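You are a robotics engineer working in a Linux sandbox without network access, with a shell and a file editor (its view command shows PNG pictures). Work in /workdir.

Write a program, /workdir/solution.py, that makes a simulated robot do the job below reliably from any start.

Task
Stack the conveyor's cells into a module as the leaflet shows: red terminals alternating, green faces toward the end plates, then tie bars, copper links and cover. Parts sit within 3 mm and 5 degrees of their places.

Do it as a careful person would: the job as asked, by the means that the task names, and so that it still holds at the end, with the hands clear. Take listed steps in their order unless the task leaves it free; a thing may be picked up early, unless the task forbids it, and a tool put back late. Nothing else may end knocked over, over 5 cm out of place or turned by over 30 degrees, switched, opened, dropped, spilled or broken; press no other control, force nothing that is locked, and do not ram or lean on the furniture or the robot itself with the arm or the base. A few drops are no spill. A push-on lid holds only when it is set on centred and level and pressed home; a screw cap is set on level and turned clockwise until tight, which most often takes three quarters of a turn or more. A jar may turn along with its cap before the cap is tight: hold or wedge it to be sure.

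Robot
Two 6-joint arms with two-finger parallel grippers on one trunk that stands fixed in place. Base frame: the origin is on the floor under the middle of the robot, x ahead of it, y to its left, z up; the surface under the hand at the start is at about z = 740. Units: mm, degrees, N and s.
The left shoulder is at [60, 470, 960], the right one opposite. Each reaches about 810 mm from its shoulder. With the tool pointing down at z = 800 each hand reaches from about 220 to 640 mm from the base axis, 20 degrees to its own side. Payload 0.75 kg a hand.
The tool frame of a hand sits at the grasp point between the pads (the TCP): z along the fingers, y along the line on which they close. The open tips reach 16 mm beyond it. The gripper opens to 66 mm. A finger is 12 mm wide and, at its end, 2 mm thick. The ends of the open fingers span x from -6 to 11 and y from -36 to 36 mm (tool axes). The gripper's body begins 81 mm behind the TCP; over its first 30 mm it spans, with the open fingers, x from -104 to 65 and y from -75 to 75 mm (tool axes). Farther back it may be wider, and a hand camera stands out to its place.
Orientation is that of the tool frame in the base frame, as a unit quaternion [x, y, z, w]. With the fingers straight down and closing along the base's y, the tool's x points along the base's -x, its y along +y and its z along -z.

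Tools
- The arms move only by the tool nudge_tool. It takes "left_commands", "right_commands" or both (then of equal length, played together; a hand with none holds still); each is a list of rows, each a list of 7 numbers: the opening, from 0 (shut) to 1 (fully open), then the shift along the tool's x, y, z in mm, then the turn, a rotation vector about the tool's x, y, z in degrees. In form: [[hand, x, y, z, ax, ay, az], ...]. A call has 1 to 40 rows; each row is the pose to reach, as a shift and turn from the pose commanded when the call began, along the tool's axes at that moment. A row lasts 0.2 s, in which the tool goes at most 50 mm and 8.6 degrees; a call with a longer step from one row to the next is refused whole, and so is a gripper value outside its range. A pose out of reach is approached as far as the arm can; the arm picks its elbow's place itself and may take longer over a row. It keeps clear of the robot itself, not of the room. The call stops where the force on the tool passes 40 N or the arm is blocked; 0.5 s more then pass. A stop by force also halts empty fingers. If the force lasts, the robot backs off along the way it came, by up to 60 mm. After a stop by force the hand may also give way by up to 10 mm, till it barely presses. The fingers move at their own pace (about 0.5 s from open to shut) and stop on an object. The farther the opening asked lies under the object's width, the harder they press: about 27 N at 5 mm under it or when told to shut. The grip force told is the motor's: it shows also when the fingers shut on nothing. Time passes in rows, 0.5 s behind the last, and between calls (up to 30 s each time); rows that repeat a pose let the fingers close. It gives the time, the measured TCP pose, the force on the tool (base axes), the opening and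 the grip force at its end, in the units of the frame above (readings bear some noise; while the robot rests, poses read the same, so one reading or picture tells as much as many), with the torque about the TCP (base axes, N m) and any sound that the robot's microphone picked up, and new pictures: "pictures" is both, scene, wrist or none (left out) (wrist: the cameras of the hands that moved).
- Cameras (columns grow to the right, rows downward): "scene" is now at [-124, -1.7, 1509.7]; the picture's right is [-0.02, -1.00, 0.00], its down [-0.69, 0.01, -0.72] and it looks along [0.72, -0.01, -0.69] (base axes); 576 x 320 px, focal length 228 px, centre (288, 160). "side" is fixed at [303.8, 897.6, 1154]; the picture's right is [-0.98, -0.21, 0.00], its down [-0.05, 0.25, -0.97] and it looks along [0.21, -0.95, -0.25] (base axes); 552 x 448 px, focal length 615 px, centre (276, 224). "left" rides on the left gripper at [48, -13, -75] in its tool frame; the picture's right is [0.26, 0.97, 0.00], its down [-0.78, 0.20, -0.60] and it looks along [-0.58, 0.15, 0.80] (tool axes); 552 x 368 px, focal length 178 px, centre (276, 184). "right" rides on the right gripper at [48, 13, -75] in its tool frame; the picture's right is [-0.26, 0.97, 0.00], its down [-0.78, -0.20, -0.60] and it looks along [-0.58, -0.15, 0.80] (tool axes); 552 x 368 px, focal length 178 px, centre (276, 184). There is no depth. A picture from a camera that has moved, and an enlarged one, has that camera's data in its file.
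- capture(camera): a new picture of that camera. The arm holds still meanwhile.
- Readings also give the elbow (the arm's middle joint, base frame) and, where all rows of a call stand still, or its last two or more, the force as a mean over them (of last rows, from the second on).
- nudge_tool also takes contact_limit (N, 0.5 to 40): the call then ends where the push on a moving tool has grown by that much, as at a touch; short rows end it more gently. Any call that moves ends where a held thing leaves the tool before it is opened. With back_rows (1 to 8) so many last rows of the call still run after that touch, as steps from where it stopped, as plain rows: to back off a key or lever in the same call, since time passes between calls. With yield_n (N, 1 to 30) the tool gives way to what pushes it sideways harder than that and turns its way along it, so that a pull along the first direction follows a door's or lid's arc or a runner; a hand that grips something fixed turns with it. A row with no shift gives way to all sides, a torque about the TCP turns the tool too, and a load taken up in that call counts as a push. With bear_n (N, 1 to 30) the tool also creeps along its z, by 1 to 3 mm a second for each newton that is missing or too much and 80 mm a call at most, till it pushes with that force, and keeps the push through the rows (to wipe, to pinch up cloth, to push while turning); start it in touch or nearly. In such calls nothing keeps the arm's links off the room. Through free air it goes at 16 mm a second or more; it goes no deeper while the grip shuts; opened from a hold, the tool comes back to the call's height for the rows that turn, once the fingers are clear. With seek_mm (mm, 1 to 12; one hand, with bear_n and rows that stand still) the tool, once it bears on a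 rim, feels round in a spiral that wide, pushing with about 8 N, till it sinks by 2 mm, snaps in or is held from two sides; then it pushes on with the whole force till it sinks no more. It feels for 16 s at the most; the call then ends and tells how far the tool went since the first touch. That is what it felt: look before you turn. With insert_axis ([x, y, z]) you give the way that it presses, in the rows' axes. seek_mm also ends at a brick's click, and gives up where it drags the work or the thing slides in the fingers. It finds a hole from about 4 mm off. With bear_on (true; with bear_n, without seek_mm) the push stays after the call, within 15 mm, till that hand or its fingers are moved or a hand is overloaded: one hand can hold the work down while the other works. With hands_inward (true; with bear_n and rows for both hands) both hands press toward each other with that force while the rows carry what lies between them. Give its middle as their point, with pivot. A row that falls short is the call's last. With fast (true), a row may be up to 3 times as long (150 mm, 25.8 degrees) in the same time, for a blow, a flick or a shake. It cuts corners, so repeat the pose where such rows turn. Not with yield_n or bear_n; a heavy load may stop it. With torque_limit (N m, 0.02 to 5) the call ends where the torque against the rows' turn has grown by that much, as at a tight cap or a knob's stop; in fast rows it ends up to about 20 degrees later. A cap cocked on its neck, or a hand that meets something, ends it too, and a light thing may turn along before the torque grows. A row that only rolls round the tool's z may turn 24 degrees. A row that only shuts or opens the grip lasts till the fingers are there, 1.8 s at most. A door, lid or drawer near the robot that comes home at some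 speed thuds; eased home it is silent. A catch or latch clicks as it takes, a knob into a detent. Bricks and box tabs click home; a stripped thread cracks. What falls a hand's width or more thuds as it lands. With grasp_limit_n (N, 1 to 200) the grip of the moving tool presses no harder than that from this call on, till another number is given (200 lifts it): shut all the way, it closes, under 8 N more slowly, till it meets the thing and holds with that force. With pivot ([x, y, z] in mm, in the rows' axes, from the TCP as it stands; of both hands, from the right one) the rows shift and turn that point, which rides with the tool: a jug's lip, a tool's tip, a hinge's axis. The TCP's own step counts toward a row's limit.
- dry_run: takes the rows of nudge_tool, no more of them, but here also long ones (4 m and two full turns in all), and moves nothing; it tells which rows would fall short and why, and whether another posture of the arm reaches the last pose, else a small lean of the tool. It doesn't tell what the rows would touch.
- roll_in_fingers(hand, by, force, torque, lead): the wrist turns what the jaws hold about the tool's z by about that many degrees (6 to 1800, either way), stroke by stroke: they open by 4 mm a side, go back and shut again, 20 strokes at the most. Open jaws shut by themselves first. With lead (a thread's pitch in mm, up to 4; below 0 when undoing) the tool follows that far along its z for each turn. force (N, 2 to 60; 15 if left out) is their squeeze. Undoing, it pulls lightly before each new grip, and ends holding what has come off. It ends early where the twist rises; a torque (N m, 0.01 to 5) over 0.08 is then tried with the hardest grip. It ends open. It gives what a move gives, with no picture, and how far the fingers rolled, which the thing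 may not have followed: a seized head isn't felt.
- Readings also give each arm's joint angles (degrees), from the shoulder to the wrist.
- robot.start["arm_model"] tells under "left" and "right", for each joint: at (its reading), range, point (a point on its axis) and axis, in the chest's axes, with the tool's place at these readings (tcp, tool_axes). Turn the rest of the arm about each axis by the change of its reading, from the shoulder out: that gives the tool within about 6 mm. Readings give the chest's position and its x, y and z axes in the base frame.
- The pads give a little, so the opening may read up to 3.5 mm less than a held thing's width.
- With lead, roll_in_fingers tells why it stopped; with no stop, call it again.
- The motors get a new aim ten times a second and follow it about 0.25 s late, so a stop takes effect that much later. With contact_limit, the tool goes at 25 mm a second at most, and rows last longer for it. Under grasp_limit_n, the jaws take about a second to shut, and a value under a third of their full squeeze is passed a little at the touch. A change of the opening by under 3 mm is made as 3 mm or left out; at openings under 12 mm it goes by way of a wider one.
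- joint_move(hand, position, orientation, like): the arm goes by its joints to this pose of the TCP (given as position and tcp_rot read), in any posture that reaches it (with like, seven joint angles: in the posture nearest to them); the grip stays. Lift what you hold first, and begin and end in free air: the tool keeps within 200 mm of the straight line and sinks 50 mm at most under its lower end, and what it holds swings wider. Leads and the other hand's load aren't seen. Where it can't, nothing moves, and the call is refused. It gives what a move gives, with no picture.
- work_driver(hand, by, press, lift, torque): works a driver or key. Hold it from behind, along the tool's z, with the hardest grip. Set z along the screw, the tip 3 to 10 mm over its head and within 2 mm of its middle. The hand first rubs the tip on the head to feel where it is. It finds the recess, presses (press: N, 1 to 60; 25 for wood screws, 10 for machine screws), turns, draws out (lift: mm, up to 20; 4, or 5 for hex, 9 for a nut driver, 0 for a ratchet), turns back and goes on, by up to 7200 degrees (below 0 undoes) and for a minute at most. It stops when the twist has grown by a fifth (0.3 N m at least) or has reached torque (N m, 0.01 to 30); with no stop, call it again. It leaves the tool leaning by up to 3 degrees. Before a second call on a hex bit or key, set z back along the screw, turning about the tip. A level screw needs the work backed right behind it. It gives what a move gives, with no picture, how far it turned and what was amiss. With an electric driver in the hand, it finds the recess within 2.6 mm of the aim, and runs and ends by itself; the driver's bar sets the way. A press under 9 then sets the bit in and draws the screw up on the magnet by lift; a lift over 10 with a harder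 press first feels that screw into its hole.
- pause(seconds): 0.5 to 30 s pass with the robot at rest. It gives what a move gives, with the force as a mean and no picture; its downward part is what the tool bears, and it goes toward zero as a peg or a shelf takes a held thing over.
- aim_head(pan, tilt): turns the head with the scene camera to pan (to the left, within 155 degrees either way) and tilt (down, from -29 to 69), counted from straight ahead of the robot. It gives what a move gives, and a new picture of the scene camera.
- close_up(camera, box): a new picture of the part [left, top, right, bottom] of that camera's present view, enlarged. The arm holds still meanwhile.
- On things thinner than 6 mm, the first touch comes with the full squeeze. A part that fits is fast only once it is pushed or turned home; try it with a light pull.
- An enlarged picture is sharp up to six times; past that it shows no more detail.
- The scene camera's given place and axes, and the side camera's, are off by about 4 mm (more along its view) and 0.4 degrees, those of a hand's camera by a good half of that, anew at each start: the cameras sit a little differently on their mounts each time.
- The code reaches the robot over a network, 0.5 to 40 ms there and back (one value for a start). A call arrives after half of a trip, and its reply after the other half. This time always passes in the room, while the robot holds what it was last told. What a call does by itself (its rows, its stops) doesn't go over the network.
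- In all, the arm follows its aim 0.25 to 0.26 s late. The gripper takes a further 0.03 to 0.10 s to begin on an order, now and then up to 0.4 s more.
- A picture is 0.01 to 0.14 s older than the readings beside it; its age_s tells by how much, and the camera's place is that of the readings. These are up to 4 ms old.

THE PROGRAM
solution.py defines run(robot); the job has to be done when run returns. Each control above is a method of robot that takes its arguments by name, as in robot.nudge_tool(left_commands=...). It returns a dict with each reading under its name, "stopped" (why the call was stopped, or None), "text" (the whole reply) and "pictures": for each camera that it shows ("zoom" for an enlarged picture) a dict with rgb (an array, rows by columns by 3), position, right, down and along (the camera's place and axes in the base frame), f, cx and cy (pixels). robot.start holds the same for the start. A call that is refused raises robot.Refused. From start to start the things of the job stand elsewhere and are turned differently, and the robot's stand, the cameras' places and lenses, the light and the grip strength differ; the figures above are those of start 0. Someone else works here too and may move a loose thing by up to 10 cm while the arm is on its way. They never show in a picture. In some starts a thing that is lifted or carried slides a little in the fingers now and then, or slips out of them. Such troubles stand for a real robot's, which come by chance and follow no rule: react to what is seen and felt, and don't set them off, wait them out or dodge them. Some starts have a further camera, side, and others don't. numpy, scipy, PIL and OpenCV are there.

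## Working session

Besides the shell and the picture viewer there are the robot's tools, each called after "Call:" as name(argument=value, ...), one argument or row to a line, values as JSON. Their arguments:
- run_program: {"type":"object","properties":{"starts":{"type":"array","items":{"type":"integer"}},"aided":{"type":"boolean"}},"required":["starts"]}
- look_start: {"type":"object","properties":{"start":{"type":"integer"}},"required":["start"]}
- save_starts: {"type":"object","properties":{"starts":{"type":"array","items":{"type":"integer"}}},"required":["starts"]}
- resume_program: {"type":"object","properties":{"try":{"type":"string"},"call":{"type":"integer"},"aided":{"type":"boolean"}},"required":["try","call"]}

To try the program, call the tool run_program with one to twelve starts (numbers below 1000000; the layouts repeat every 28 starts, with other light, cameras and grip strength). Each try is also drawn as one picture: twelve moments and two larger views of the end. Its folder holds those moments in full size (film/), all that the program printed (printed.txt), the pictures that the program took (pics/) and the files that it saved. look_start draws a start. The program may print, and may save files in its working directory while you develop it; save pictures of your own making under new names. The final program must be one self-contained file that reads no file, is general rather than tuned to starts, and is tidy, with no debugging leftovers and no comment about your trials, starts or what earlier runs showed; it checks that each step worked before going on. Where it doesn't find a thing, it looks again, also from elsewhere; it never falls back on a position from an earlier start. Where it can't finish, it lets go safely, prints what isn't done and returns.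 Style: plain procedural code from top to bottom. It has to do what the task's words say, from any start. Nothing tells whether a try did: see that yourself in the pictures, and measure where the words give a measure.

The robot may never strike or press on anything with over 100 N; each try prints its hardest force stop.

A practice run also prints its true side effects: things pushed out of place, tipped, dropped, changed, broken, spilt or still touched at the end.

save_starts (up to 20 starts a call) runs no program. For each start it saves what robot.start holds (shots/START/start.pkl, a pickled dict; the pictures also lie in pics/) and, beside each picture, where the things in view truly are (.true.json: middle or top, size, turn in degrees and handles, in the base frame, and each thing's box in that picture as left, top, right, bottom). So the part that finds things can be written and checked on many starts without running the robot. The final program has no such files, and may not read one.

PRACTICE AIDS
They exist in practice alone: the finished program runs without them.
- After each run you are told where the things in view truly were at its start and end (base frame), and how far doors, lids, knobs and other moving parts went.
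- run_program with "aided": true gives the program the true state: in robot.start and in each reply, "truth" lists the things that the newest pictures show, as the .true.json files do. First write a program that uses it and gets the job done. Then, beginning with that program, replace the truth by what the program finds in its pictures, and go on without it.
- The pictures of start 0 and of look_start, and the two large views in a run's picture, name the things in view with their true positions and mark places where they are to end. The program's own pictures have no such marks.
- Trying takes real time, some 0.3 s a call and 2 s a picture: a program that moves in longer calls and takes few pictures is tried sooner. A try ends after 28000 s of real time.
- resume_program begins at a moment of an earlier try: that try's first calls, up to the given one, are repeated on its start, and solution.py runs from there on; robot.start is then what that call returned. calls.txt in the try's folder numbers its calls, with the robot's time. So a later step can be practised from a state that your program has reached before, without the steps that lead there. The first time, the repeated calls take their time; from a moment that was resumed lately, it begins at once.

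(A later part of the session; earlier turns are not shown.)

```bash
cd /workdir && ls runs | tail -30 && ls runs/023_start0 && cat runs/023_start0/out.txt | cut -c1-220 | head -150; head -20 runs/023_start0/calls.txt
```

```text
013_start0
014_start0
015_start0
016_start0
016_start12
016_start13
016_start26
017_start0
017_start3
018_start0
018_start3
019_start3
020_start3
021_start3
022_start1
022_start12
022_start13
022_start15
022_start19
022_start2
022_start21
022_start24
022_start26
022_start4
022_start6
022_start7
023_start0
023_start3
023_start4
023_start5
calls.txt
film
film.png
log.pkl
marks.pkl
out.txt
pics
printed.txt
solution.py
== start call 0 t 0
cell 8
end plate 2
cover 1
tie bar 2
copper link 7
table [[-193.0, -536.0], [233.0, 175.0]] green [np.False_, np.False_, np.False_, np.True_, np.False_, np.False_, np.False_, np.True_]
  travel left 117.0 [[-11.0, 98.0, 93.0], [-11.0, 98.0, 93.0], [19.0, 71.0, 90.0], [19.0, 71.0, 90.0]]
  left 0.78 [ 2.2  3.2  0.1  1.6 -1.6 -1.1]
  travel left 109.0 [[19.0, 70.0, 91.0], [19.0, 70.0, 91.0], [-11.0, 113.0, 52.0], [-11.0, 113.0, 52.0]]
  left 0.76 [ 1.2  0.9  1.6 -0.4 -0.2 -0.1]
  travel left 98.0 [[-11.0, 114.0, 52.0], [-11.0, 114.0, 52.0], [15.0, 82.0, 81.0], [15.0, 82.0, 81.0]]
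  left 0.77 [ 0.1  0.9 -0.9  0.6  0.3  0.1]
  travel left 67.0 [[15.0, 82.0, 81.0], [15.0, 82.0, 81.0], [23.0, 77.0, 84.0], [23.0, 77.0, 84.0]]
  left 0.79 [-1.7 -0.6 -0.2 -0.5 -0.1 -0.1]
  travel left 68.0 [[23.0, 77.0, 85.0], [23.0, 77.0, 85.0], [-49.0, 126.0, 68.0], [-49.0, 126.0, 68.0]]
  left 0.71 [ 0.3 -1.2 -0.1 -0.6  0.1 -0.1]
  travel left 86.0 [[-50.0, 126.0, 68.0], [-50.0, 126.0, 68.0], [14.0, 85.0, 76.0], [14.0, 85.0, 76.0]]
  left 0.78 [-0.6 -0.9  1.1 -0.1  0.7 -0. ]
  travel left 81.0 [[14.0, 85.0, 76.0], [14.0, 85.0, 76.0], [7.0, 92.0, 70.0], [7.0, 92.0, 70.0]]
  left 0.75 [-1.6  1.9 -1.   0.7  0.1 -0. ]
  travel left 116.0 [[7.0, 92.0, 70.0], [7.0, 92.0, 70.0], [22.0, 58.0, 99.0], [22.0, 58.0, 99.0]]
  left 0.79 [-0.3 -0.1  0.1 -0.3  0.3 -0. ]
[-0.94 -0.07  0.13  2.13  0.35  0.23  0.07 -0.38  0.45 -0.48  0.22  0.    5.23 -0.1   0.11] 1.6344934526268713
  travel left 157.0 [[23.0, 57.0, 100.0], [23.0, 57.0, 100.0], [-11.0, 98.0, 92.0], [-11.0, 98.0, 92.0]]
  travel right 167.0 [[-11.0, 98.0, 93.0], [-11.0, 98.0, 93.0], [23.0, 79.0, 77.0], [23.0, 79.0, 77.0]]
  right 0.79 [ -4.8 -13.3   1.   -2.9  -0.3  -0.1]
  travel right 133.0 [[23.0, 80.0, 77.0], [23.0, 80.0, 77.0], [-3.0, 119.0, 40.0], [-3.0, 119.0, 40.0]]
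  right 0.73 [ 0.4  3.1  1.   0.1  0.2 -0. ]
  travel right 134.0 [[-3.0, 119.0, 40.0], [-3.0, 119.0, 40.0], [25.0, 80.0, 75.0], [25.0, 80.0, 75.0]]
  right 0.72 [-2.1 -2.5 -0.3 -0.2  0.3 -0. ]
  travel right 150.0 [[25.0, 79.0, 75.0], [25.0, 79.0, 75.0], [30.0, 70.0, 86.0], [30.0, 70.0, 86.0]]
  right 0.81 [-1.1  0.7 -0.6 -0.1  0.1  0.2]
  travel right 135.0 [[30.0, 70.0, 86.0], [30.0, 70.0, 86.0], [15.0, 95.0, 69.0], [15.0, 95.0, 69.0]]
  right 0.74 [-0.2 -0.8 -0.3 -0.2 -0.1 -0. ]
  travel right 139.0 [[15.0, 95.0, 69.0], [15.0, 95.0, 69.0], [12.0, 100.0, 62.0], [12.0, 100.0, 62.0]]
  right 0.71 [-0.2 -0.3 -0.6  0.2  0.2 -0.1]
  travel right 139.0 [[12.0, 101.0, 62.0], [12.0, 101.0, 62.0], [22.0, 79.0, 81.0], [22.0, 79.0, 81.0]]
  right 0.75 [-0.1  0.4  0.3 -0.  -0.1  0. ]
[-0.79 -0.15  0.23  2.5  -1.72 -1.57  1.22  0.51 -1.7  -0.12  0.12 -0.02  3.81 -1.45 -3.1 ] 0.5769459358766196
  travel right 172.0 [[22.0, 79.0, 81.0], [22.0, 79.0, 81.0], [-11.0, 98.0, 95.0], [-11.0, 98.0, 95.0]]
== s0 call 41 t 91
PLAN r c13 L37x q50H>53H(147,-476,0) end plate [ 670.87 -213.36  740.  ]
  travel right 37.0 [[-12.0, 98.0, 95.0], [-12.0, 98.0, 95.0], [44.0, 57.0, 56.0], [44.0, 57.0, 56.0]]
  sight 0.9 [ 0.17  0.61 -1.44  0.09 -0.03 -0.12]
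  hunt 0 [ 0.32  0.05  3.4   0.18 -0.36  0.19]
  hunt 1 [ 0.77 -0.61  0.02 -0.57 -0.48 -0.17]
  gap 21.7 27.1 [ 0.55 -0.14  0.23 -0.46  0.59 -0.15]
  held 0.82 [ 4.66 -0.56  2.71  0.22  2.91  0.43] [0.37 1.27 1.29 0.82 0.27 0.17] 41 21.7
  travel right 38.0 [[51.0, 49.0, 58.0], [51.0, 33.0, 73.0], [51.0, 32.0, 98.0], [51.0, 48.0, 85.0]]
  held 0.91 [ 0.49 -1.23 -0.68  0.47  0.11  0.39] [1.   0.83 1.15 0.53 0.7  0.16] 0 21.7
  hunt 1 [-1.76  0.15  1.21 -0.05  0.18  0.43]
  sink 5.8 1.6
  set [-0.37  0.97  1.15  0.26  0.26 -0.61]
PLAN r c6 L15 q40>31 end plate [ 608.07 -664.4   740.  ]
  travel right 23.0 [[50.0, 45.0, 88.0], [50.0, 45.0, 88.0], [36.0, 66.0, 65.0], [36.0, 66.0, 65.0]]
  sight 0.94 [-0.44 -2.8  -0.82  0.05 -0.48  0.04]
  hunt 0 [ 1.6  -0.16 -0.8  -0.34 -0.1   0.08]
  hunt 2 [ 0.08 -0.16 -0.75 -0.05  0.4   0.01]
  gap 7.7 26.5 [-0.16 -0.15  0.82 -0.25 -0.33  0.04]
  held 0.92 [ 0.5   0.18 -1.23 -0.03  0.74  0.14] [1.48 0.71 1.23 0.52 0.84 0.21] 4 7.7
  travel right 25.0 [[39.0, 66.0, 61.0], [37.0, 60.0, 71.0], [26.0, 76.0, 94.0], [26.0, 78.0, 92.0]]
  module 0.89 [ 1.03  0.15  0.69  0.05 -0.12 -0.11] [0.15 0.47 0.57 0.2  0.2  0.09]
  held 0.91 [ 1.07  0.21 -0.37 -0.16  1.22  0.15] [1.55 0.33 1.18 0.2  0.95 0.2 ] 4 7.7
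  hunt 3 [-0.41  0.45 -0.06  0.01 -0.1  -0.23]
  module 0.91 [-0.95  0.03 -0.2  -0.01  0.09  0.18] [0.15 0.34 0.56 0.2  0.21 0.1 ]
  held 0.89 [ 1.13  0.17 -0.4  -0.14  1.23  0.16] [1.6  0.36 1.19 0.22 0.98 0.22] 4 7.7
  hunt 2 [-0.53 -0.12 -0.52 -0.32 -0.11 -0.12]
  module 0.89 [-0.01  0.22  0.18  0.05  0.03 -0.03] [0.16 0.34 0.57 0.2  0.21 0.09]
  held 0.9 [ 1.04  0.15 -0.46 -0.12  1.17  0.15] [1.6  0.36 1.19 0.22 0.98 0.21] 4 7.7
  hunt 0 [-0.61  0.06 -0.43 -0.25 -0.08 -0.15]
  before [ 0.76 -0.01  2.43  0.25  0.08  0.15] [20.62 27.95 77.41  2.77 90.55 20.37]
  sink 9.4 7.7
  entered [-1.02 -0.91 -5.2  -0.08  0.89  0.17]
  sink 4.6 1.2
  module 0.86 [ 0.54  0.01  0.   -0.05 -0.1   0.1 ] [0.15 0.28 0.48 0.2  0.23 0.14]
  held 0.93 [ 1.   -3.52 -0.13  1.97  1.28  0.79] [1.62 0.34 1.18 0.18 0.98 0.21] 5 7.7
  down [-0.96 -3.19  0.2  -2.    0.13 -0.02]
  module 0.77 [-0.5  -0.63  0.32 -0.17  0.09 -0.23] [0.24 0.33 0.86 0.21 0.21 0.12]
  RESULT end plate 0.95 [-1.51 -0.92 -1.04 -0.93  0.67  0.04]
== s1 call 82 t 166
  prepare end plate 15.7 13.9
PLAN r c14 L45x q49H>55H(147,-476,0) end plate [ 615.27 -100.97  740.  ]
  travel right 28.0 [[28.0, 75.0, 92.0], [28.0, 74.0, 94.0], [41.0, 63.0, 51.0], [42.0, 65.0, 48.0]]
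  sight 0.93 [ 0.31  0.04 -1.17 -0.01 -0.16 -0.44]
  hunt 0 [ 0.18  1.15 -0.11 -0.24 -0.07  0.34]
  hunt 2 [ 0.93  1.2  -0.19 -0.29 -0.29 -0.15]
  gap 21.7 27.5 [ 0.61 -1.04  0.9  -0.21  0.3  -0.05]
  held 0.96 [ 0.88 -1.31 -0.37  0.48  0.67  0.52] [0.3  2.29 1.27 1.15 0.2  0.36] 3 21.7
  travel right 40.0 [[49.0, 55.0, 51.0], [49.0, 39.0, 66.0], [50.0, 38.0, 96.0], [53.0, 48.0, 86.0]]
  held 0.92 [ 8.37 -1.84  7.61  0.58  5.74  0.67] [1.27 0.81 1.42 0.56 0.72 0.28] 118 21.7
  hunt 1 [-0.73  1.71 -0.44  0.13 -0.18 -1.57]
  sink 7.4 4.1
  set [ 0.31 -1.76  0.37  0.21  0.15  1.38]
  prepare end plate 6.2 None
  prepare tie bar 4.4 None
  prepare tie bar 4.4 None
  prepare copper link 7.7 None
  prepare copper link 4.6 None
  prepare copper link 4.6 None
  prepare copper link 5.8 None
  prepare copper link 5.3 None
  prepare copper link 4.6 None
  prepare copper link 4.6 None
  prepare cover 6.0 None
== p call 98 t 203
PLAN r c11 L30 q47H>50H(-33,34,22) cell [337.64 116.66 789.36]
  travel right 32.0 [[53.0, 41.0, 92.0], [53.0, 37.0, 95.0], [42.0, 53.0, 61.0], [42.0, 55.0, 60.0]]
  sight 0.85 [ 3.34 -0.   -2.81  0.06 -0.03  0.01]
  hunt 0 [ 1.09 -1.02  1.4   0.07 -0.16 -0.1 ]
  hunt 3 [-0.59 -0.5   0.95 -0.5   0.42  0.11]
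  gap 26.3 26.7 [ 0.42 -0.22 -1.16  0.31 -0.4   0.17]
  held 0.85 [ 0.24  0.67  0.41 -0.33  0.44 -0.34] [0.34 0.19 0.11 0.17 0.21 0.06] 1 26.3
  travel right 24.0 [[48.0, 49.0, 60.0], [48.0, 32.0, 76.0], [48.0, 34.0, 122.0], [49.0, 54.0, 102.0]]
  held 0.76 [-0.01  0.87  0.35 -0.41  0.43 -0.4 ] [0.38 0.22 0.12 0.2  0.24 0.07] 1 26.3
  hunt 0 [ 1.39 -0.78 -1.27 -0.58  0.04  0.04]
  sink 8.3 6.1
  set [-2.73 -0.22 -0.82  0.08  0.56  0.29]
PLAN r c4 L8 q29>21 cell [ 425.93 -155.52  762.  ]
  travel right 23.0 [[49.0, 47.0, 108.0], [49.0, 47.0, 108.0], [25.0, 85.0, 67.0], [25.0, 85.0, 67.0]]
  sight 0.86 [ 1.06 -1.09 -0.53  0.25 -0.1  -0.07]
  hunt 0 [ 0.03 -0.57 -0.95  0.    0.1  -0.36]
  hunt 1 [ 0.28  0.26 -0.98  0.33 -0.08 -0.2 ]
  gap 26.3 27.1 [-0.08 -0.12  1.09 -0.11  0.33  0.18]
  held 0.83 [-0.37 -0.2   0.13 -0.03  0.14  0.21] [0.29 0.29 0.16 0.2  0.18 0.08] 1 26.3
  travel right 31.0 [[28.0, 86.0, 64.0], [22.0, 67.0, 89.0], [17.0, 76.0, 88.0], [24.0, 92.0, 65.0]]
  module 0.85 [-0.49 -0.11  0.6  -0.3  -0.25 -0.08] [0.15 0.12 0.32 0.11 0.14 0.08]
  held 0.83 [-0.27  1.22  0.1  -0.82  0.19  0.09] [0.29 1.29 0.26 0.82 0.2  0.07] 1 26.3
  hunt 3 [ 0.15  0.22 -1.32 -0.    0.22 -0.03]
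  module 0.93 [ 0.34  0.11  0.23 -0.02 -0.06 -0.06] [0.14 0.13 0.29 0.11 0.16 0.11]
  held 0.85 [-0.28 -0.13  0.18 -0.01  0.2   0.19] [0.28 0.29 0.16 0.18 0.2  0.07] 1 26.3
  hunt 0 [ 0.18 -0.71 -0.83 -0.58  0.18 -0.1 ]
  module 0.93 [ 0.03 -0.01  0.04 -0.02 -0.01  0.  ] [0.14 0.13 0.29 0.11 0.16 0.11]
  held 0.84 [-0.26 -0.13  0.18 -0.    0.21  0.19] [0.28 0.28 0.16 0.18 0.2  0.07] 1 26.3
  hunt 0 [ 0.17 -0.73 -0.76 -0.61  0.18 -0.09]
  before [ 0.08  4.85  2.8   0.61 -0.18  0.09] [  33.14   23.06   94.75  -15.09   62.44 -140.63]
  sink 9.9 7.7
  entered [-1.57  3.05 -4.76  0.04  0.4  -0.01]
  hunt 0 [ 0.79 -0.28  0.05 -0.13 -0.03  0.02]
  sink 5.5 4.2
  module 0.91 [-0.27 -0.52 -0.24  0.01  0.02 -0.08] [0.14 0.2  0.33 0.13 0.15 0.13]
  held 0.87 [ 0.13 -0.09  0.22 -0.01  0.46  0.2 ] [0.28 0.28 0.16 0.18 0.2  0.07] 1 26.3
  down [-0.5   0.85 -1.48 -0.12 -0.02  0.05]
  module 0.91 [ 0.41 -0.07  0.29  0.04 -0.17  0.27] [0.13 0.32 0.45 0.17 0.11 0.09]
  RESULT cell 0.88 [ 0.09 -0.01 -1.43  0.15 -0.38 -0.08]
== s2 call 136 t 277
PLAN r c9 L8 q31>51(147,-206,0) copper link [ 304.26 -182.45  740.  ]
  travel right 33.0 [[20.0, 93.0, 68.0], [18.0, 90.0, 72.0], [13.0, 98.0, 78.0], [25.0, 106.0, 58.0]]
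  sight 0.98 [ 2.55 -0.24 -2.87 -0.04 -0.04  0.05]
  hunt 0 [-0.98 -0.21  0.94 -0.21  0.22 -0.17]
1 0.9 s joint_move
2 4.0 s joint_move
3 5.0 s joint_move
4 7.2 s joint_move
5 8.3 s aim_head
6 8.8 s close_up
7 9.0 s close_up
8 9.0 s close_up
9 9.0 s close_up
10 21.9 s nudge_tool
11 21.9 s close_up
12 26.5 s nudge_tool
13 26.5 s close_up
14 30.8 s nudge_tool
15 30.8 s close_up
16 35.1 s nudge_tool
17 35.1 s close_up
18 39.5 s nudge_tool
19 39.5 s close_up
20 43.9 s nudge_tool
```

```bash
cd /workdir && cat dev.py; cat runs/023_start0/printed.txt | head; ls -la --time-style=full-iso runs/023_start0 runs/023_start0/pics | head -70
```

```text
from vis import *
from util import load, save, mont
import pickle, glob
from scipy.optimize import least_squares
np.set_printoptions(suppress=True,linewidth=200,precision=2)
def overlay(pic,model,T,others=(),sc=1,im=None,vis=visible_edges):
    idx,uv,n,J=vis(pic,model.edges,T,[(T,model.boxes),*others])
    if im is None: im=cv2.resize(pic['rgb'],None,fx=sc,fy=sc,interpolation=cv2.INTER_CUBIC)
    if len(idx)==0: return im
    h,pl=peaks(edge_strength(pic,uv,n,model.edges[idx,15:18],5))
    ok=((h>0)&(abs(pl)<1.2)).any(1)
    for p,o in zip(uv,ok):
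        cv2.circle(im,tuple(((p+0.5)*sc*16-8).astype(int)),18,(255,255,0) if o else (255,0,255),-1,cv2.LINE_AA,4)
    return im
def refine(build,par,views,fixed=(),iters=4,psig=3.0,widths=(3,2,1.3,1.0)):
    """views: list of [pics,T,guess,cov]; refines the model dimensions and the poses together"""
    par=dict(par); free=[k for k in par if k not in fixed]; p0=dict(par)
    for it in range(iters):
        width=widths[min(it,len(widths)-1)]
        e,b=build(**par); D=[]
        for k in free:
            q=dict(par); q[k]+=1e-3; e2=build(**q)[0]
            if e2.shape!=e.shape: q[k]-=2e-3; D.append((e[:,:3]-build(**q)[0][:,:3])/1e-3)
            else: D.append((e2[:,:3]-e[:,:3])/1e-3)
        D=np.array(D); n=len(free); N=n+6*len(views); H=np.zeros((N,N)); g=np.zeros(N); rs=[]
        H[:n,:n]+=np.eye(n)/psig**2; g[:n]+=np.array([p0[k]-par[k] for k in free])/psig**2
        for i,v in enumerate(views):
            pics,T,guess,cov=v; sl=slice(n+6*i,n+6*i+6); pr=np.linalg.inv(cov); H[sl,sl]+=pr; g[sl]+=pr@difference(guess,T)
            for pic in pics:
                idx,uv,nr,J=visible_edges(pic,e,T,[(T,b)])
                if not len(idx): continue
                h,pl=peaks(edge_strength(pic,uv,nr,e[idx,15:18],12)); m=h**2*np.exp(-.5*(pl/width)**2); j=m.argmax(1); r=np.arange(len(j))
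                w=m[r,j]*e[idx,18]*2; A=np.zeros((len(j),N)); A[:,sl]=J; A[:,:n]=np.einsum('nc,knc->nk',J[:,:3]@T[:3,:3],D[:,idx])
                H+=(A.T*w)@A; g+=(A.T*w)@pl[r,j]; rs.append(pl[r,j][w>0.1])
        x=np.linalg.solve(H,g)
        for k,d in zip(free,x): par[k]+=d
        for i,v in enumerate(views): v[1]=moved(v[1],x[n+6*i:][:6])
    sd=np.sqrt(np.diag(np.linalg.inv(H)))[:n]
    print(' '.join('%s=%.2f(%.2f)'%(k,par[k],s) for k,s in zip(free,sd)),'rms %.2f'%np.sqrt(np.mean(np.concatenate(rs)**2)))
    return par
def camcov(pic,T,s=5,a=2.5):
    A=lever(T[:3,3]-pic['pose'][:3,3]); return A@spread(s,a)@A.T
def darkmask(pic):
    g=pic['smooth'].max(2)<62
    g=cv2.morphologyEx(g.astype(np.uint8),cv2.MORPH_OPEN,np.ones((9,9)))
    n,l=cv2.connectedComponents(g); keep=set(l[-1])-{0}
    return cv2.dilate(np.isin(l,list(keep)).astype(np.uint8),np.ones((7,7)))>0
def groups(L,tag):
    G=[]
    for l in L:
        if l[0]!=tag: continue
        p=as_picture(l[3])
        if p['f']<179: G.append([p])
        else: G[-1].append(p)
    return G
def load_run(run):
    LOG,PICS=pickle.load(open(run+'/log.pkl','rb'))
    for p in PICS:
        p['rgb']=cv2.imdecode(p['png'],1); p['smooth']=cv2.GaussianBlur(p['rgb'].astype(np.float32),(0,0),0.8)
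        if p['maskpng'] is not None: p['mask']=cv2.imdecode(p['maskpng'],0)>0
    return LOG,PICS
runs/023_start0:
total 4988
drwxr-xr-x  4 agent agent    4096 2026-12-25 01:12:44.004923073 +0000 .
drwxr-xr-x 57 agent agent    4096 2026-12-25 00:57:26.740889547 +0000 ..
-rw-r--r--  1 agent agent    5366 1970-01-01 00:00:00.000000000 +0000 calls.txt
drwxr-xr-x  2 agent agent    4096 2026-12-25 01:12:43.980923072 +0000 film
-rw-r--r--  1 agent agent 1276667 1970-01-01 00:00:00.000000000 +0000 film.png
-rw-r--r--  1 agent agent 3557853 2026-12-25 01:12:03.472921591 +0000 log.pkl
-rw-r--r--  1 agent agent  154863 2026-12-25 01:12:03.470421483 +0000 marks.pkl
-rw-r--r--  1 agent agent   15417 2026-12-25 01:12:03.466576144 +0000 out.txt
drwxr-xr-x  2 agent agent    4096 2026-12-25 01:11:53.742639353 +0000 pics
-rw-r--r--  1 agent agent       0 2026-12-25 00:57:27.288285038 +0000 printed.txt
-rw-r--r--  1 agent agent   73188 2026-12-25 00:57:26.745106420 +0000 solution.py

runs/023_start0/pics:
total 18752
drwxr-xr-x 2 agent agent   4096 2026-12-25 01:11:53.742639353 +0000 .
drwxr-xr-x 4 agent agent   4096 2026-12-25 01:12:44.004923073 +0000 ..
-rw-r--r-- 1 agent agent    195 1970-01-01 00:00:00.000000000 +0000 000_left.json
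-rw-r--r-- 1 agent agent 259390 1970-01-01 00:00:00.000000000 +0000 000_left.png
-rw-r--r-- 1 agent agent    199 1970-01-01 00:00:00.000000000 +0000 000_right.json
-rw-r--r-- 1 agent agent 291884 1970-01-01 00:00:00.000000000 +0000 000_right.png
-rw-r--r-- 1 agent agent    197 1970-01-01 00:00:00.000000000 +0000 000_scene.json
-rw-r--r-- 1 agent agent 227944 1970-01-01 00:00:00.000000000 +0000 000_scene.png
-rw-r--r-- 1 agent agent    196 1970-01-01 00:00:00.000000000 +0000 000_side.json
-rw-r--r-- 1 agent agent 376135 1970-01-01 00:00:00.000000000 +0000 000_side.png
-rw-r--r-- 1 agent agent    197 1970-01-01 00:00:00.000000000 +0000 006_scene.json
-rw-r--r-- 1 agent agent 241728 1970-01-01 00:00:00.000000000 +0000 006_scene.png
-rw-r--r-- 1 agent agent    199 1970-01-01 00:00:00.000000000 +0000 007_zoom.json
-rw-r--r-- 1 agent agent 226144 1970-01-01 00:00:00.000000000 +0000 007_zoom.png
-rw-r--r-- 1 agent agent    198 1970-01-01 00:00:00.000000000 +0000 008_zoom.json
-rw-r--r-- 1 agent agent 262445 1970-01-01 00:00:00.000000000 +0000 008_zoom.png
-rw-r--r-- 1 agent agent    198 1970-01-01 00:00:00.000000000 +0000 009_zoom.json
-rw-r--r-- 1 agent agent 270157 1970-01-01 00:00:00.000000000 +0000 009_zoom.png
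-rw-r--r-- 1 agent agent    197 1970-01-01 00:00:00.000000000 +0000 010_zoom.json
-rw-r--r-- 1 agent agent 243076 1970-01-01 00:00:00.000000000 +0000 010_zoom.png
-rw-r--r-- 1 agent agent    196 1970-01-01 00:00:00.000000000 +0000 013_zoom.json
-rw-r--r-- 1 agent agent 264380 1970-01-01 00:00:00.000000000 +0000 013_zoom.png
-rw-r--r-- 1 agent agent    196 1970-01-01 00:00:00.000000000 +0000 015_zoom.json
-rw-r--r-- 1 agent agent 270797 1970-01-01 00:00:00.000000000 +0000 015_zoom.png
-rw-r--r-- 1 agent agent    196 1970-01-01 00:00:00.000000000 +0000 018_zoom.json
-rw-r--r-- 1 agent agent 238656 1970-01-01 00:00:00.000000000 +0000 018_zoom.png
-rw-r--r-- 1 agent agent    197 1970-01-01 00:00:00.000000000 +0000 020_zoom.json
-rw-r--r-- 1 agent agent 267010 1970-01-01 00:00:00.000000000 +0000 020_zoom.png
-rw-r--r-- 1 agent agent    198 1970-01-01 00:00:00.000000000 +0000 023_zoom.json
-rw-r--r-- 1 agent agent 252509 1970-01-01 00:00:00.000000000 +0000 023_zoom.png
-rw-r--r-- 1 agent agent    196 1970-01-01 00:00:00.000000000 +0000 025_zoom.json
-rw-r--r-- 1 agent agent 236490 1970-01-01 00:00:00.000000000 +0000 025_zoom.png
-rw-r--r-- 1 agent agent    200 1970-01-01 00:00:00.000000000 +0000 028_zoom.json
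-rw-r--r-- 1 agent agent 266029 1970-01-01 00:00:00.000000000 +0000 028_zoom.png
-rw-r--r-- 1 agent agent    196 1970-01-01 00:00:00.000000000 +0000 030_zoom.json
-rw-r--r-- 1 agent agent 239486 1970-01-01 00:00:00.000000000 +0000 030_zoom.png
-rw-r--r-- 1 agent agent    195 1970-01-01 00:00:00.000000000 +0000 035_zoom.json
-rw-r--r-- 1 agent agent 276539 1970-01-01 00:00:00.000000000 +0000 035_zoom.png
-rw-r--r-- 1 agent agent    199 1970-01-01 00:00:00.000000000 +0000 037_zoom.json
-rw-r--r-- 1 agent agent 282051 1970-01-01 00:00:00.000000000 +0000 037_zoom.png
-rw-r--r-- 1 agent agent    198 1970-01-01 00:00:00.000000000 +0000 040_zoom.json
-rw-r--r-- 1 agent agent 280053 1970-01-01 00:00:00.000000000 +0000 040_zoom.png
-rw-r--r-- 1 agent agent    197 1970-01-01 00:00:00.000000000 +0000 042_zoom.json
-rw-r--r-- 1 agent agent 274361 1970-01-01 00:00:00.000000000 +0000 042_zoom.png
-rw-r--r-- 1 agent agent    197 1970-01-01 00:00:00.000000000 +0000 045_zoom.json
-rw-r--r-- 1 agent agent 290581 1970-01-01 00:00:00.000000000 +0000 045_zoom.png
-rw-r--r-- 1 agent agent    199 1970-01-01 00:00:00.000000000 +0000 047_zoom.json
-rw-r--r-- 1 agent agent 282915 1970-01-01 00:00:00.000000000 +0000 047_zoom.png
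-rw-r--r-- 1 agent agent    198 1970-01-01 00:00:00.000000000 +0000 050_zoom.json
-rw-r--r-- 1 agent agent 280283 1970-01-01 00:00:00.000000000 +0000 050_zoom.png
-rw-r--r-- 1 agent agent    199 1970-01-01 00:00:00.000000000 +0000 055_zoom.json
-rw-r--r-- 1 agent agent 281607 1970-01-01 00:00:00.000000000 +0000 055_zoom.png
-rw-r--r-- 1 agent agent    197 1970-01-01 00:00:00.000000000 +0000 061_zoom.json
-rw-r--r-- 1 agent agent 279128 1970-01-01 00:00:00.000000000 +0000 061_zoom.png
```

```bash
cd /workdir && sed -n '/== s0/,$p' runs/023_start3/out.txt | cut -c1-200 | grep -v "travel\|prepare"
```

```text
== s0 call 39 t 87
PLAN r c6 L15a10 q44>26 end plate [ 613.16 -332.63  740.  ]
  sight 0.91 [-0.19 -0.51 -1.85  0.32  0.15 -0.12]
  hunt 3 [ 0.91 -0.41  2.15 -0.11 -0.11  0.05]
  hunt 1 [ 0.11  0.52 -0.46 -0.15  0.29  0.19]
  gap 7.7 32.4 [ 0.08  0.05  0.63  0.18 -0.29  0.28]
  held 0.9 [ 1.08 -0.3  -0.62  0.22  1.06  0.26] [0.36 1.59 1.2  0.96 0.25 0.23] 4 7.7
  module 0.91 [-0.13 -0.1   0.73  0.08  0.03 -0.03] [0.13 0.46 0.48 0.2  0.21 0.09]
  held 0.91 [ 0.74 -0.31 -0.9   0.24  0.77  0.19] [1.64 0.34 1.27 0.2  1.01 0.24] 3 7.7
  hunt 5 [ 0.12 -0.44 -0.4   0.04 -0.2   0.05]
  module 0.91 [0.09 0.05 0.05 0.05 0.02 0.09] [0.13 0.3  0.47 0.2  0.21 0.09]
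  held 0.91 [ 0.66 -0.27 -1.    0.2   0.71  0.2 ] [1.65 0.35 1.26 0.2  1.01 0.25] 3 7.7
  hunt 4 [ 0.19 -0.23 -0.86  0.14 -0.18 -0.09]
  module 0.91 [-0.37 -0.45 -0.3  -0.04  0.1   0.05] [0.13 0.3  0.48 0.2  0.21 0.09]
  held 0.9 [ 0.64 -0.25 -1.    0.17  0.69  0.22] [1.65 0.36 1.27 0.21 1.01 0.25] 3 7.7
  hunt 9 [-0.43 -0.23 -0.7  -0.04 -0.18  0.11]
  before [ 0.69  0.3   2.7   0.04  0.18 -0.11] [15.31 23.3  85.33  1.42 84.07 14.77]
  sink 9.7 8.6
  entered [-1.57 -0.88 -5.81 -0.3   1.22 -0.09]
  sink 4.5 1.3
  module 0.98 [ 0.39  0.39  0.08 -0.05 -0.06 -0.01] [0.13 0.25 0.41 0.2  0.23 0.13]
  held 0.93 [-0.19 -5.04 -1.95  2.94  0.07  1.09] [1.61 0.31 1.24 0.16 0.99 0.23] 6 7.7
  down [-0.2  -5.53  0.07 -2.93  0.17 -0.24]
  module 0.79 [ 0.1  -0.43 -0.08 -0.18 -0.01 -0.14] [0.14 0.25 0.54 0.19 0.21 0.11]
  RESULT end plate 0.93 [-0.3  -3.22  0.66 -1.91  0.58  0.12]
== s1 call 79 t 139
PLAN r c12 L45x q45H>49(128,-197,0) end plate [ 674.5  -172.94  740.  ]
  sight 0.94 [ 0.55 -0.76 -1.44  0.16 -0.09 -0.48]
  hunt 1 [-0.54 -0.33  1.85 -0.35 -0.3  -0.05]
  hunt 8 [ 1.66  0.01 -0.8  -0.52 -0.66 -0.94]
  gap 21.8 33.2 [ 0.43 -0.03  1.51 -1.23  0.53  0.16]
  held 0.95 [ 1.34 -0.06 -0.62 -0.41  0.5   0.71] [0.37 1.26 1.21 0.77 0.17 0.17] 2 21.8
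  held 0.88 [ 0.52  1.03  0.05 -0.72  0.34  0.46] [1.16 0.43 0.96 0.27 0.73 0.18] 1 21.8
  hunt 1 [ 0.51 -1.22  0.7   0.04 -0.32 -0.26]
  sink 6.3 3.6
  set [-2.67  0.02 -0.27 -0.28  0.7   0.1 ]
== p call 101 t 178
PLAN r c7 L30 q37H>40 cell [332.21  66.4  789.42]
  sight 0.87 [ 3.62  0.49 -1.82  0.15 -0.6   0.29]
  hunt 0 [ 0.83  0.2  -0.56  0.26  0.23 -0.32]
  hunt 2 [ 0.63 -0.31 -0.06  0.67  0.76  0.29]
  gap 26.2 32.9 [-0.36  0.79 -0.05  0.8   0.67  0.13]
  held 0.87 [ 0.05 -0.82  0.33  0.66  0.31  0.06] [0.29 0.19 0.11 0.17 0.19 0.07] 1 26.2
  module 0.9 [ 0.11  0.85  0.02  0.36 -0.28 -0.01] [0.21 0.39 0.49 0.2  0.14 0.1 ]
  held 0.87 [-0.32 -0.97  0.28  0.72  0.13  0.08] [0.2  0.34 0.12 0.22 0.17 0.09] 1 26.2
  hunt 0 [ 0.26  0.82 -0.45  0.05 -0.16 -0.1 ]
  module 0.94 [-0.13  0.18  0.09  0.27 -0.01  0.03] [0.25 0.45 0.56 0.22 0.14 0.12]
  held 0.89 [-0.31 -0.93  0.28  0.71  0.14  0.05] [0.19 0.33 0.12 0.21 0.16 0.08] 1 26.2
  hunt 2 [ 0.27  0.34 -0.96  0.15 -0.19 -0.17]
  module 0.95 [ 0.04  0.01 -0.    0.09  0.01 -0.04] [0.25 0.45 0.56 0.22 0.14 0.12]
  held 0.87 [-0.31 -1.03  0.26  0.71  0.14  0.11] [0.19 0.32 0.12 0.21 0.17 0.09] 1 26.2
  hunt 4 [-0.33 -1.14 -0.89  0.14 -0.04  0.21]
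  before [ 0.72  5.3   2.88 -0.14  0.04 -0.21] [20.86 40.11 70.27  1.23 96.97 23.31]
  sink 9.8 9.7
  entered [-1.12  3.39 -6.58 -0.61  0.98 -0.31]
  hunt 5 [-0.93 -0.08  1.14  0.18  0.1  -0.04]
  sink 4.3 1.0
  module 0.95 [-0.01  0.27  0.38  0.16  0.02 -0.04] [0.27 0.47 0.59 0.24 0.13 0.12]
  held 0.9 [-0.71 -0.87  0.03  0.64 -0.18  0.05] [0.19 0.36 0.12 0.23 0.17 0.08] 1 26.2
  down [-0.25 -0.45  0.29 -0.24 -0.11  0.1 ]
  module 0.96 [ 0.13  1.03  0.73  0.21  0.04 -0.13] [0.26 0.49 0.66 0.22 0.14 0.1 ]
  RESULT cell 0.91 [-0.68 -2.5  -0.63 -0.95  0.04  0.2 ]
== s2 call 132 t 224
PLAN r c11 L30 q46H>51H(27,43,22) cell [404.66  66.82 789.42]
  sight 0.88 [ 3.7   0.01 -1.77 -0.02 -0.84  0.44]
  hunt 0 [-0.48 -0.74 -2.42 -0.31  0.15  0.15]
  hunt 2 [ 0.49  1.59 -0.06  0.65  0.09 -0.01]
  gap 26.2 33.3 [1.08 0.61 0.87 0.07 0.65 0.06]
  held 0.89 [ 0.03 -0.87  0.53  0.5   0.18  0.24] [0.29 0.2  0.11 0.17 0.19 0.07] 1 26.2
  held 0.81 [-0.19 -0.45  0.47  0.32  0.2   0.18] [0.38 0.22 0.12 0.19 0.24 0.07] 1 26.2
  hunt 0 [-0.13 -0.79  0.86 -0.16 -0.18  0.13]
  sink 6.1 4.0
  set [-1.7  -0.16 -0.85 -0.09  0.59 -0.16]
PLAN r c4 L8 q32>26 cell [ 481.55 -196.98  762.  ]
  sight 0.85 [ 0.76 -0.46 -0.25  0.35  0.1  -0.02]
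  hunt 0 [ 0.91 -0.51 -0.7   0.04 -0.21 -0.2 ]
  hunt 3 [-1.   -0.92 -0.69 -0.18  0.36 -0.04]
  gap 26.4 32.1 [-1.03 -0.95  0.64  0.35 -0.01  0.08]
  held 0.83 [-0.78 -1.65  0.46  1.06  0.06  0.25] [0.3  0.26 0.14 0.18 0.19 0.08] 2 26.4
  module 0.87 [ 0.17  0.83  0.03  0.51 -0.08 -0.13] [0.19 0.48 0.52 0.2  0.13 0.11]
  held 0.82 [-0.63 -1.43  0.58  0.96  0.21  0.19] [0.26 0.33 0.15 0.21 0.18 0.09] 2 26.4
  hunt 7 [ 0.15  1.39 -0.92  0.47 -0.19 -0.08]
  module 0.87 [ 0.11  1.75  1.37  0.65  0.13 -0.25] [0.18 0.46 0.47 0.2  0.12 0.12]
  held 0.81 [-0.74 -1.48  0.51  0.98  0.11  0.18] [0.28 0.32 0.15 0.21 0.19 0.09] 2 26.4
  hunt 3 [-0.26  1.25 -0.47  0.57 -0.07 -0.07]
  module 0.87 [ 0.45  0.62  0.77  0.41  0.04 -0.25] [0.18 0.47 0.49 0.2  0.11 0.11]
  held 0.82 [-0.64 -1.59  0.54  1.03  0.19  0.21] [0.27 0.32 0.15 0.2  0.18 0.09] 2 26.4
  hunt 3 [ 0.15  1.11 -0.35  0.91 -0.18 -0.18]
  before [-0.02  3.04  2.31 -0.91  0.18  0.18] [27.37 27.32 87.97 -5.29 72.47 29.53]
  sink 9.1 7.1
  entered [-2.12  1.59 -4.64 -1.27  0.98  0.01]
  hunt 2 [-1.   -0.22  1.06  0.24 -0.02 -0.05]
  sink 4.4 2.2
  module 0.83 [-0.42  0.25  0.48  0.22  0.21 -0.07] [0.18 0.43 0.43 0.19 0.1  0.11]
  held 0.82 [-0.5  -0.57  0.61  0.38  0.29  0.14] [0.27 0.93 0.19 0.59 0.18 0.09] 2 26.4
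  down [-0.4   0.54 -1.18  0.12  0.21 -0.03]
  module 0.88 [ 0.02  0.07  0.14 -0.16 -0.07  0.21] [0.13 0.41 0.41 0.19 0.1  0.09]
  RESULT cell 0.85 [-0.42  0.99 -1.29 -0.42  0.31  0.01]
== s3 call 183 t 305
PLAN l c10 L8 q8>27(-124,306,49) cell [332.2  231.41 789.42]
  sight 0.89 [-0.89  0.31 -1.17 -0.52 -0.12  0.26]
  hunt 0 [-1.22 -0.42  1.07 -0.02 -0.07 -0.07]
  hunt 1 [ 0.22 -0.14 -0.44 -0.02 -0.55  0.05]
  gap 26.2 32.7 [-0.12  0.28  0.46  0.39  0.02  0.09]
  held 0.82 [-0.02 -0.45  0.24 -0.02  0.42  0.07] [0.25 0.33 0.19 0.21 0.16 0.08] 1 26.2
  held 0.81 [ 0.01 -0.6   0.28  0.08  0.47  0.07] [0.24 0.33 0.19 0.2  0.16 0.08] 2 26.2
  hunt 0 [-0.63 -0.26  0.53 -0.12  0.16  0.07]
  sink 6.5 2.9
  set [-0.07  1.13  0.52  0.38  0.06 -0.34]
PLAN r c7 L30 q37H>43H cell [332.14  67.53 789.42]
  sight 0.87 [ 3.19  1.02 -2.14 -0.05  0.   -0.03]
  hunt 0 [ 0.84 -0.08  1.45  0.39  0.1  -0.15]
  hunt 1 [ 0.58  0.39  0.55  0.23  0.1  -0.13]
  gap 26.4 32.7 [ 0.51  0.52 -0.22  0.07  0.23  0.01]
  held 0.88 [ 0.34 -0.51  0.28  0.26  0.32  0.22] [0.28 0.18 0.1  0.16 0.18 0.06] 1 26.4
  module 0.83 [-0.73  0.44 -0.59  0.41 -0.23  0.07] [0.21 0.27 0.29 0.11 0.15 0.08]
  held 0.88 [ 0.23 -0.73  0.26  0.33  0.3   0.29] [0.19 0.31 0.12 0.2  0.16 0.08] 1 26.4
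  hunt 9 [-0.06 -0.39  0.67 -0.04  0.43  0.04]
  module 0.83 [ 0.62  0.62  0.57  0.15 -0.19  0.06] [0.2  0.28 0.29 0.11 0.14 0.09]
  held 0.88 [ 0.24 -0.75  0.25  0.34  0.31  0.29] [0.19 0.32 0.12 0.21 0.16 0.08] 1 26.4
  hunt 2 [ 0.24 -0.02  1.14  0.13  0.34  0.09]
  module 0.84 [ 0.21  0.21  0.16  0.04 -0.13  0.  ] [0.2  0.28 0.29 0.11 0.14 0.09]
  held 0.88 [ 0.23 -0.69  0.23  0.31  0.29  0.26] [0.19 0.32 0.12 0.21 0.16 0.08] 0 26.4
  hunt 2 [ 0.23 -0.26  1.34 -0.07  0.21 -0.21]
  before [-0.8   3.99  0.67  0.07 -0.21  0.21] [26.41 44.38 62.71  3.42 99.78 28.18]
  sink 7.7 4.9
  entered [-1.29  1.77 -4.17 -0.09  0.24 -0.04]
  hunt 1 [ 0.55 -0.28 -1.14  0.01  0.03  0.19]
  sink 6.6 4.2
  module 0.84 [ 0.43  0.74  1.26  0.53  0.02 -0.25] [0.2  0.36 0.34 0.15 0.12 0.11]
  held 0.89 [ 0.22 -0.36  0.23  0.12  0.28  0.17] [0.19 0.46 0.13 0.3  0.16 0.08] 0 26.4
  down [-1.14 -0.1  -1.4  -0.44  0.19  0.04]
  module 0.86 [ 0.06  1.25  0.76  0.44  0.08 -0.14] [0.15 0.27 0.27 0.13 0.13 0.1 ]
  RESULT cell 0.86 [-1.35 -0.63 -2.05 -1.45  0.36  0.15]
== end call 232 t 392
```

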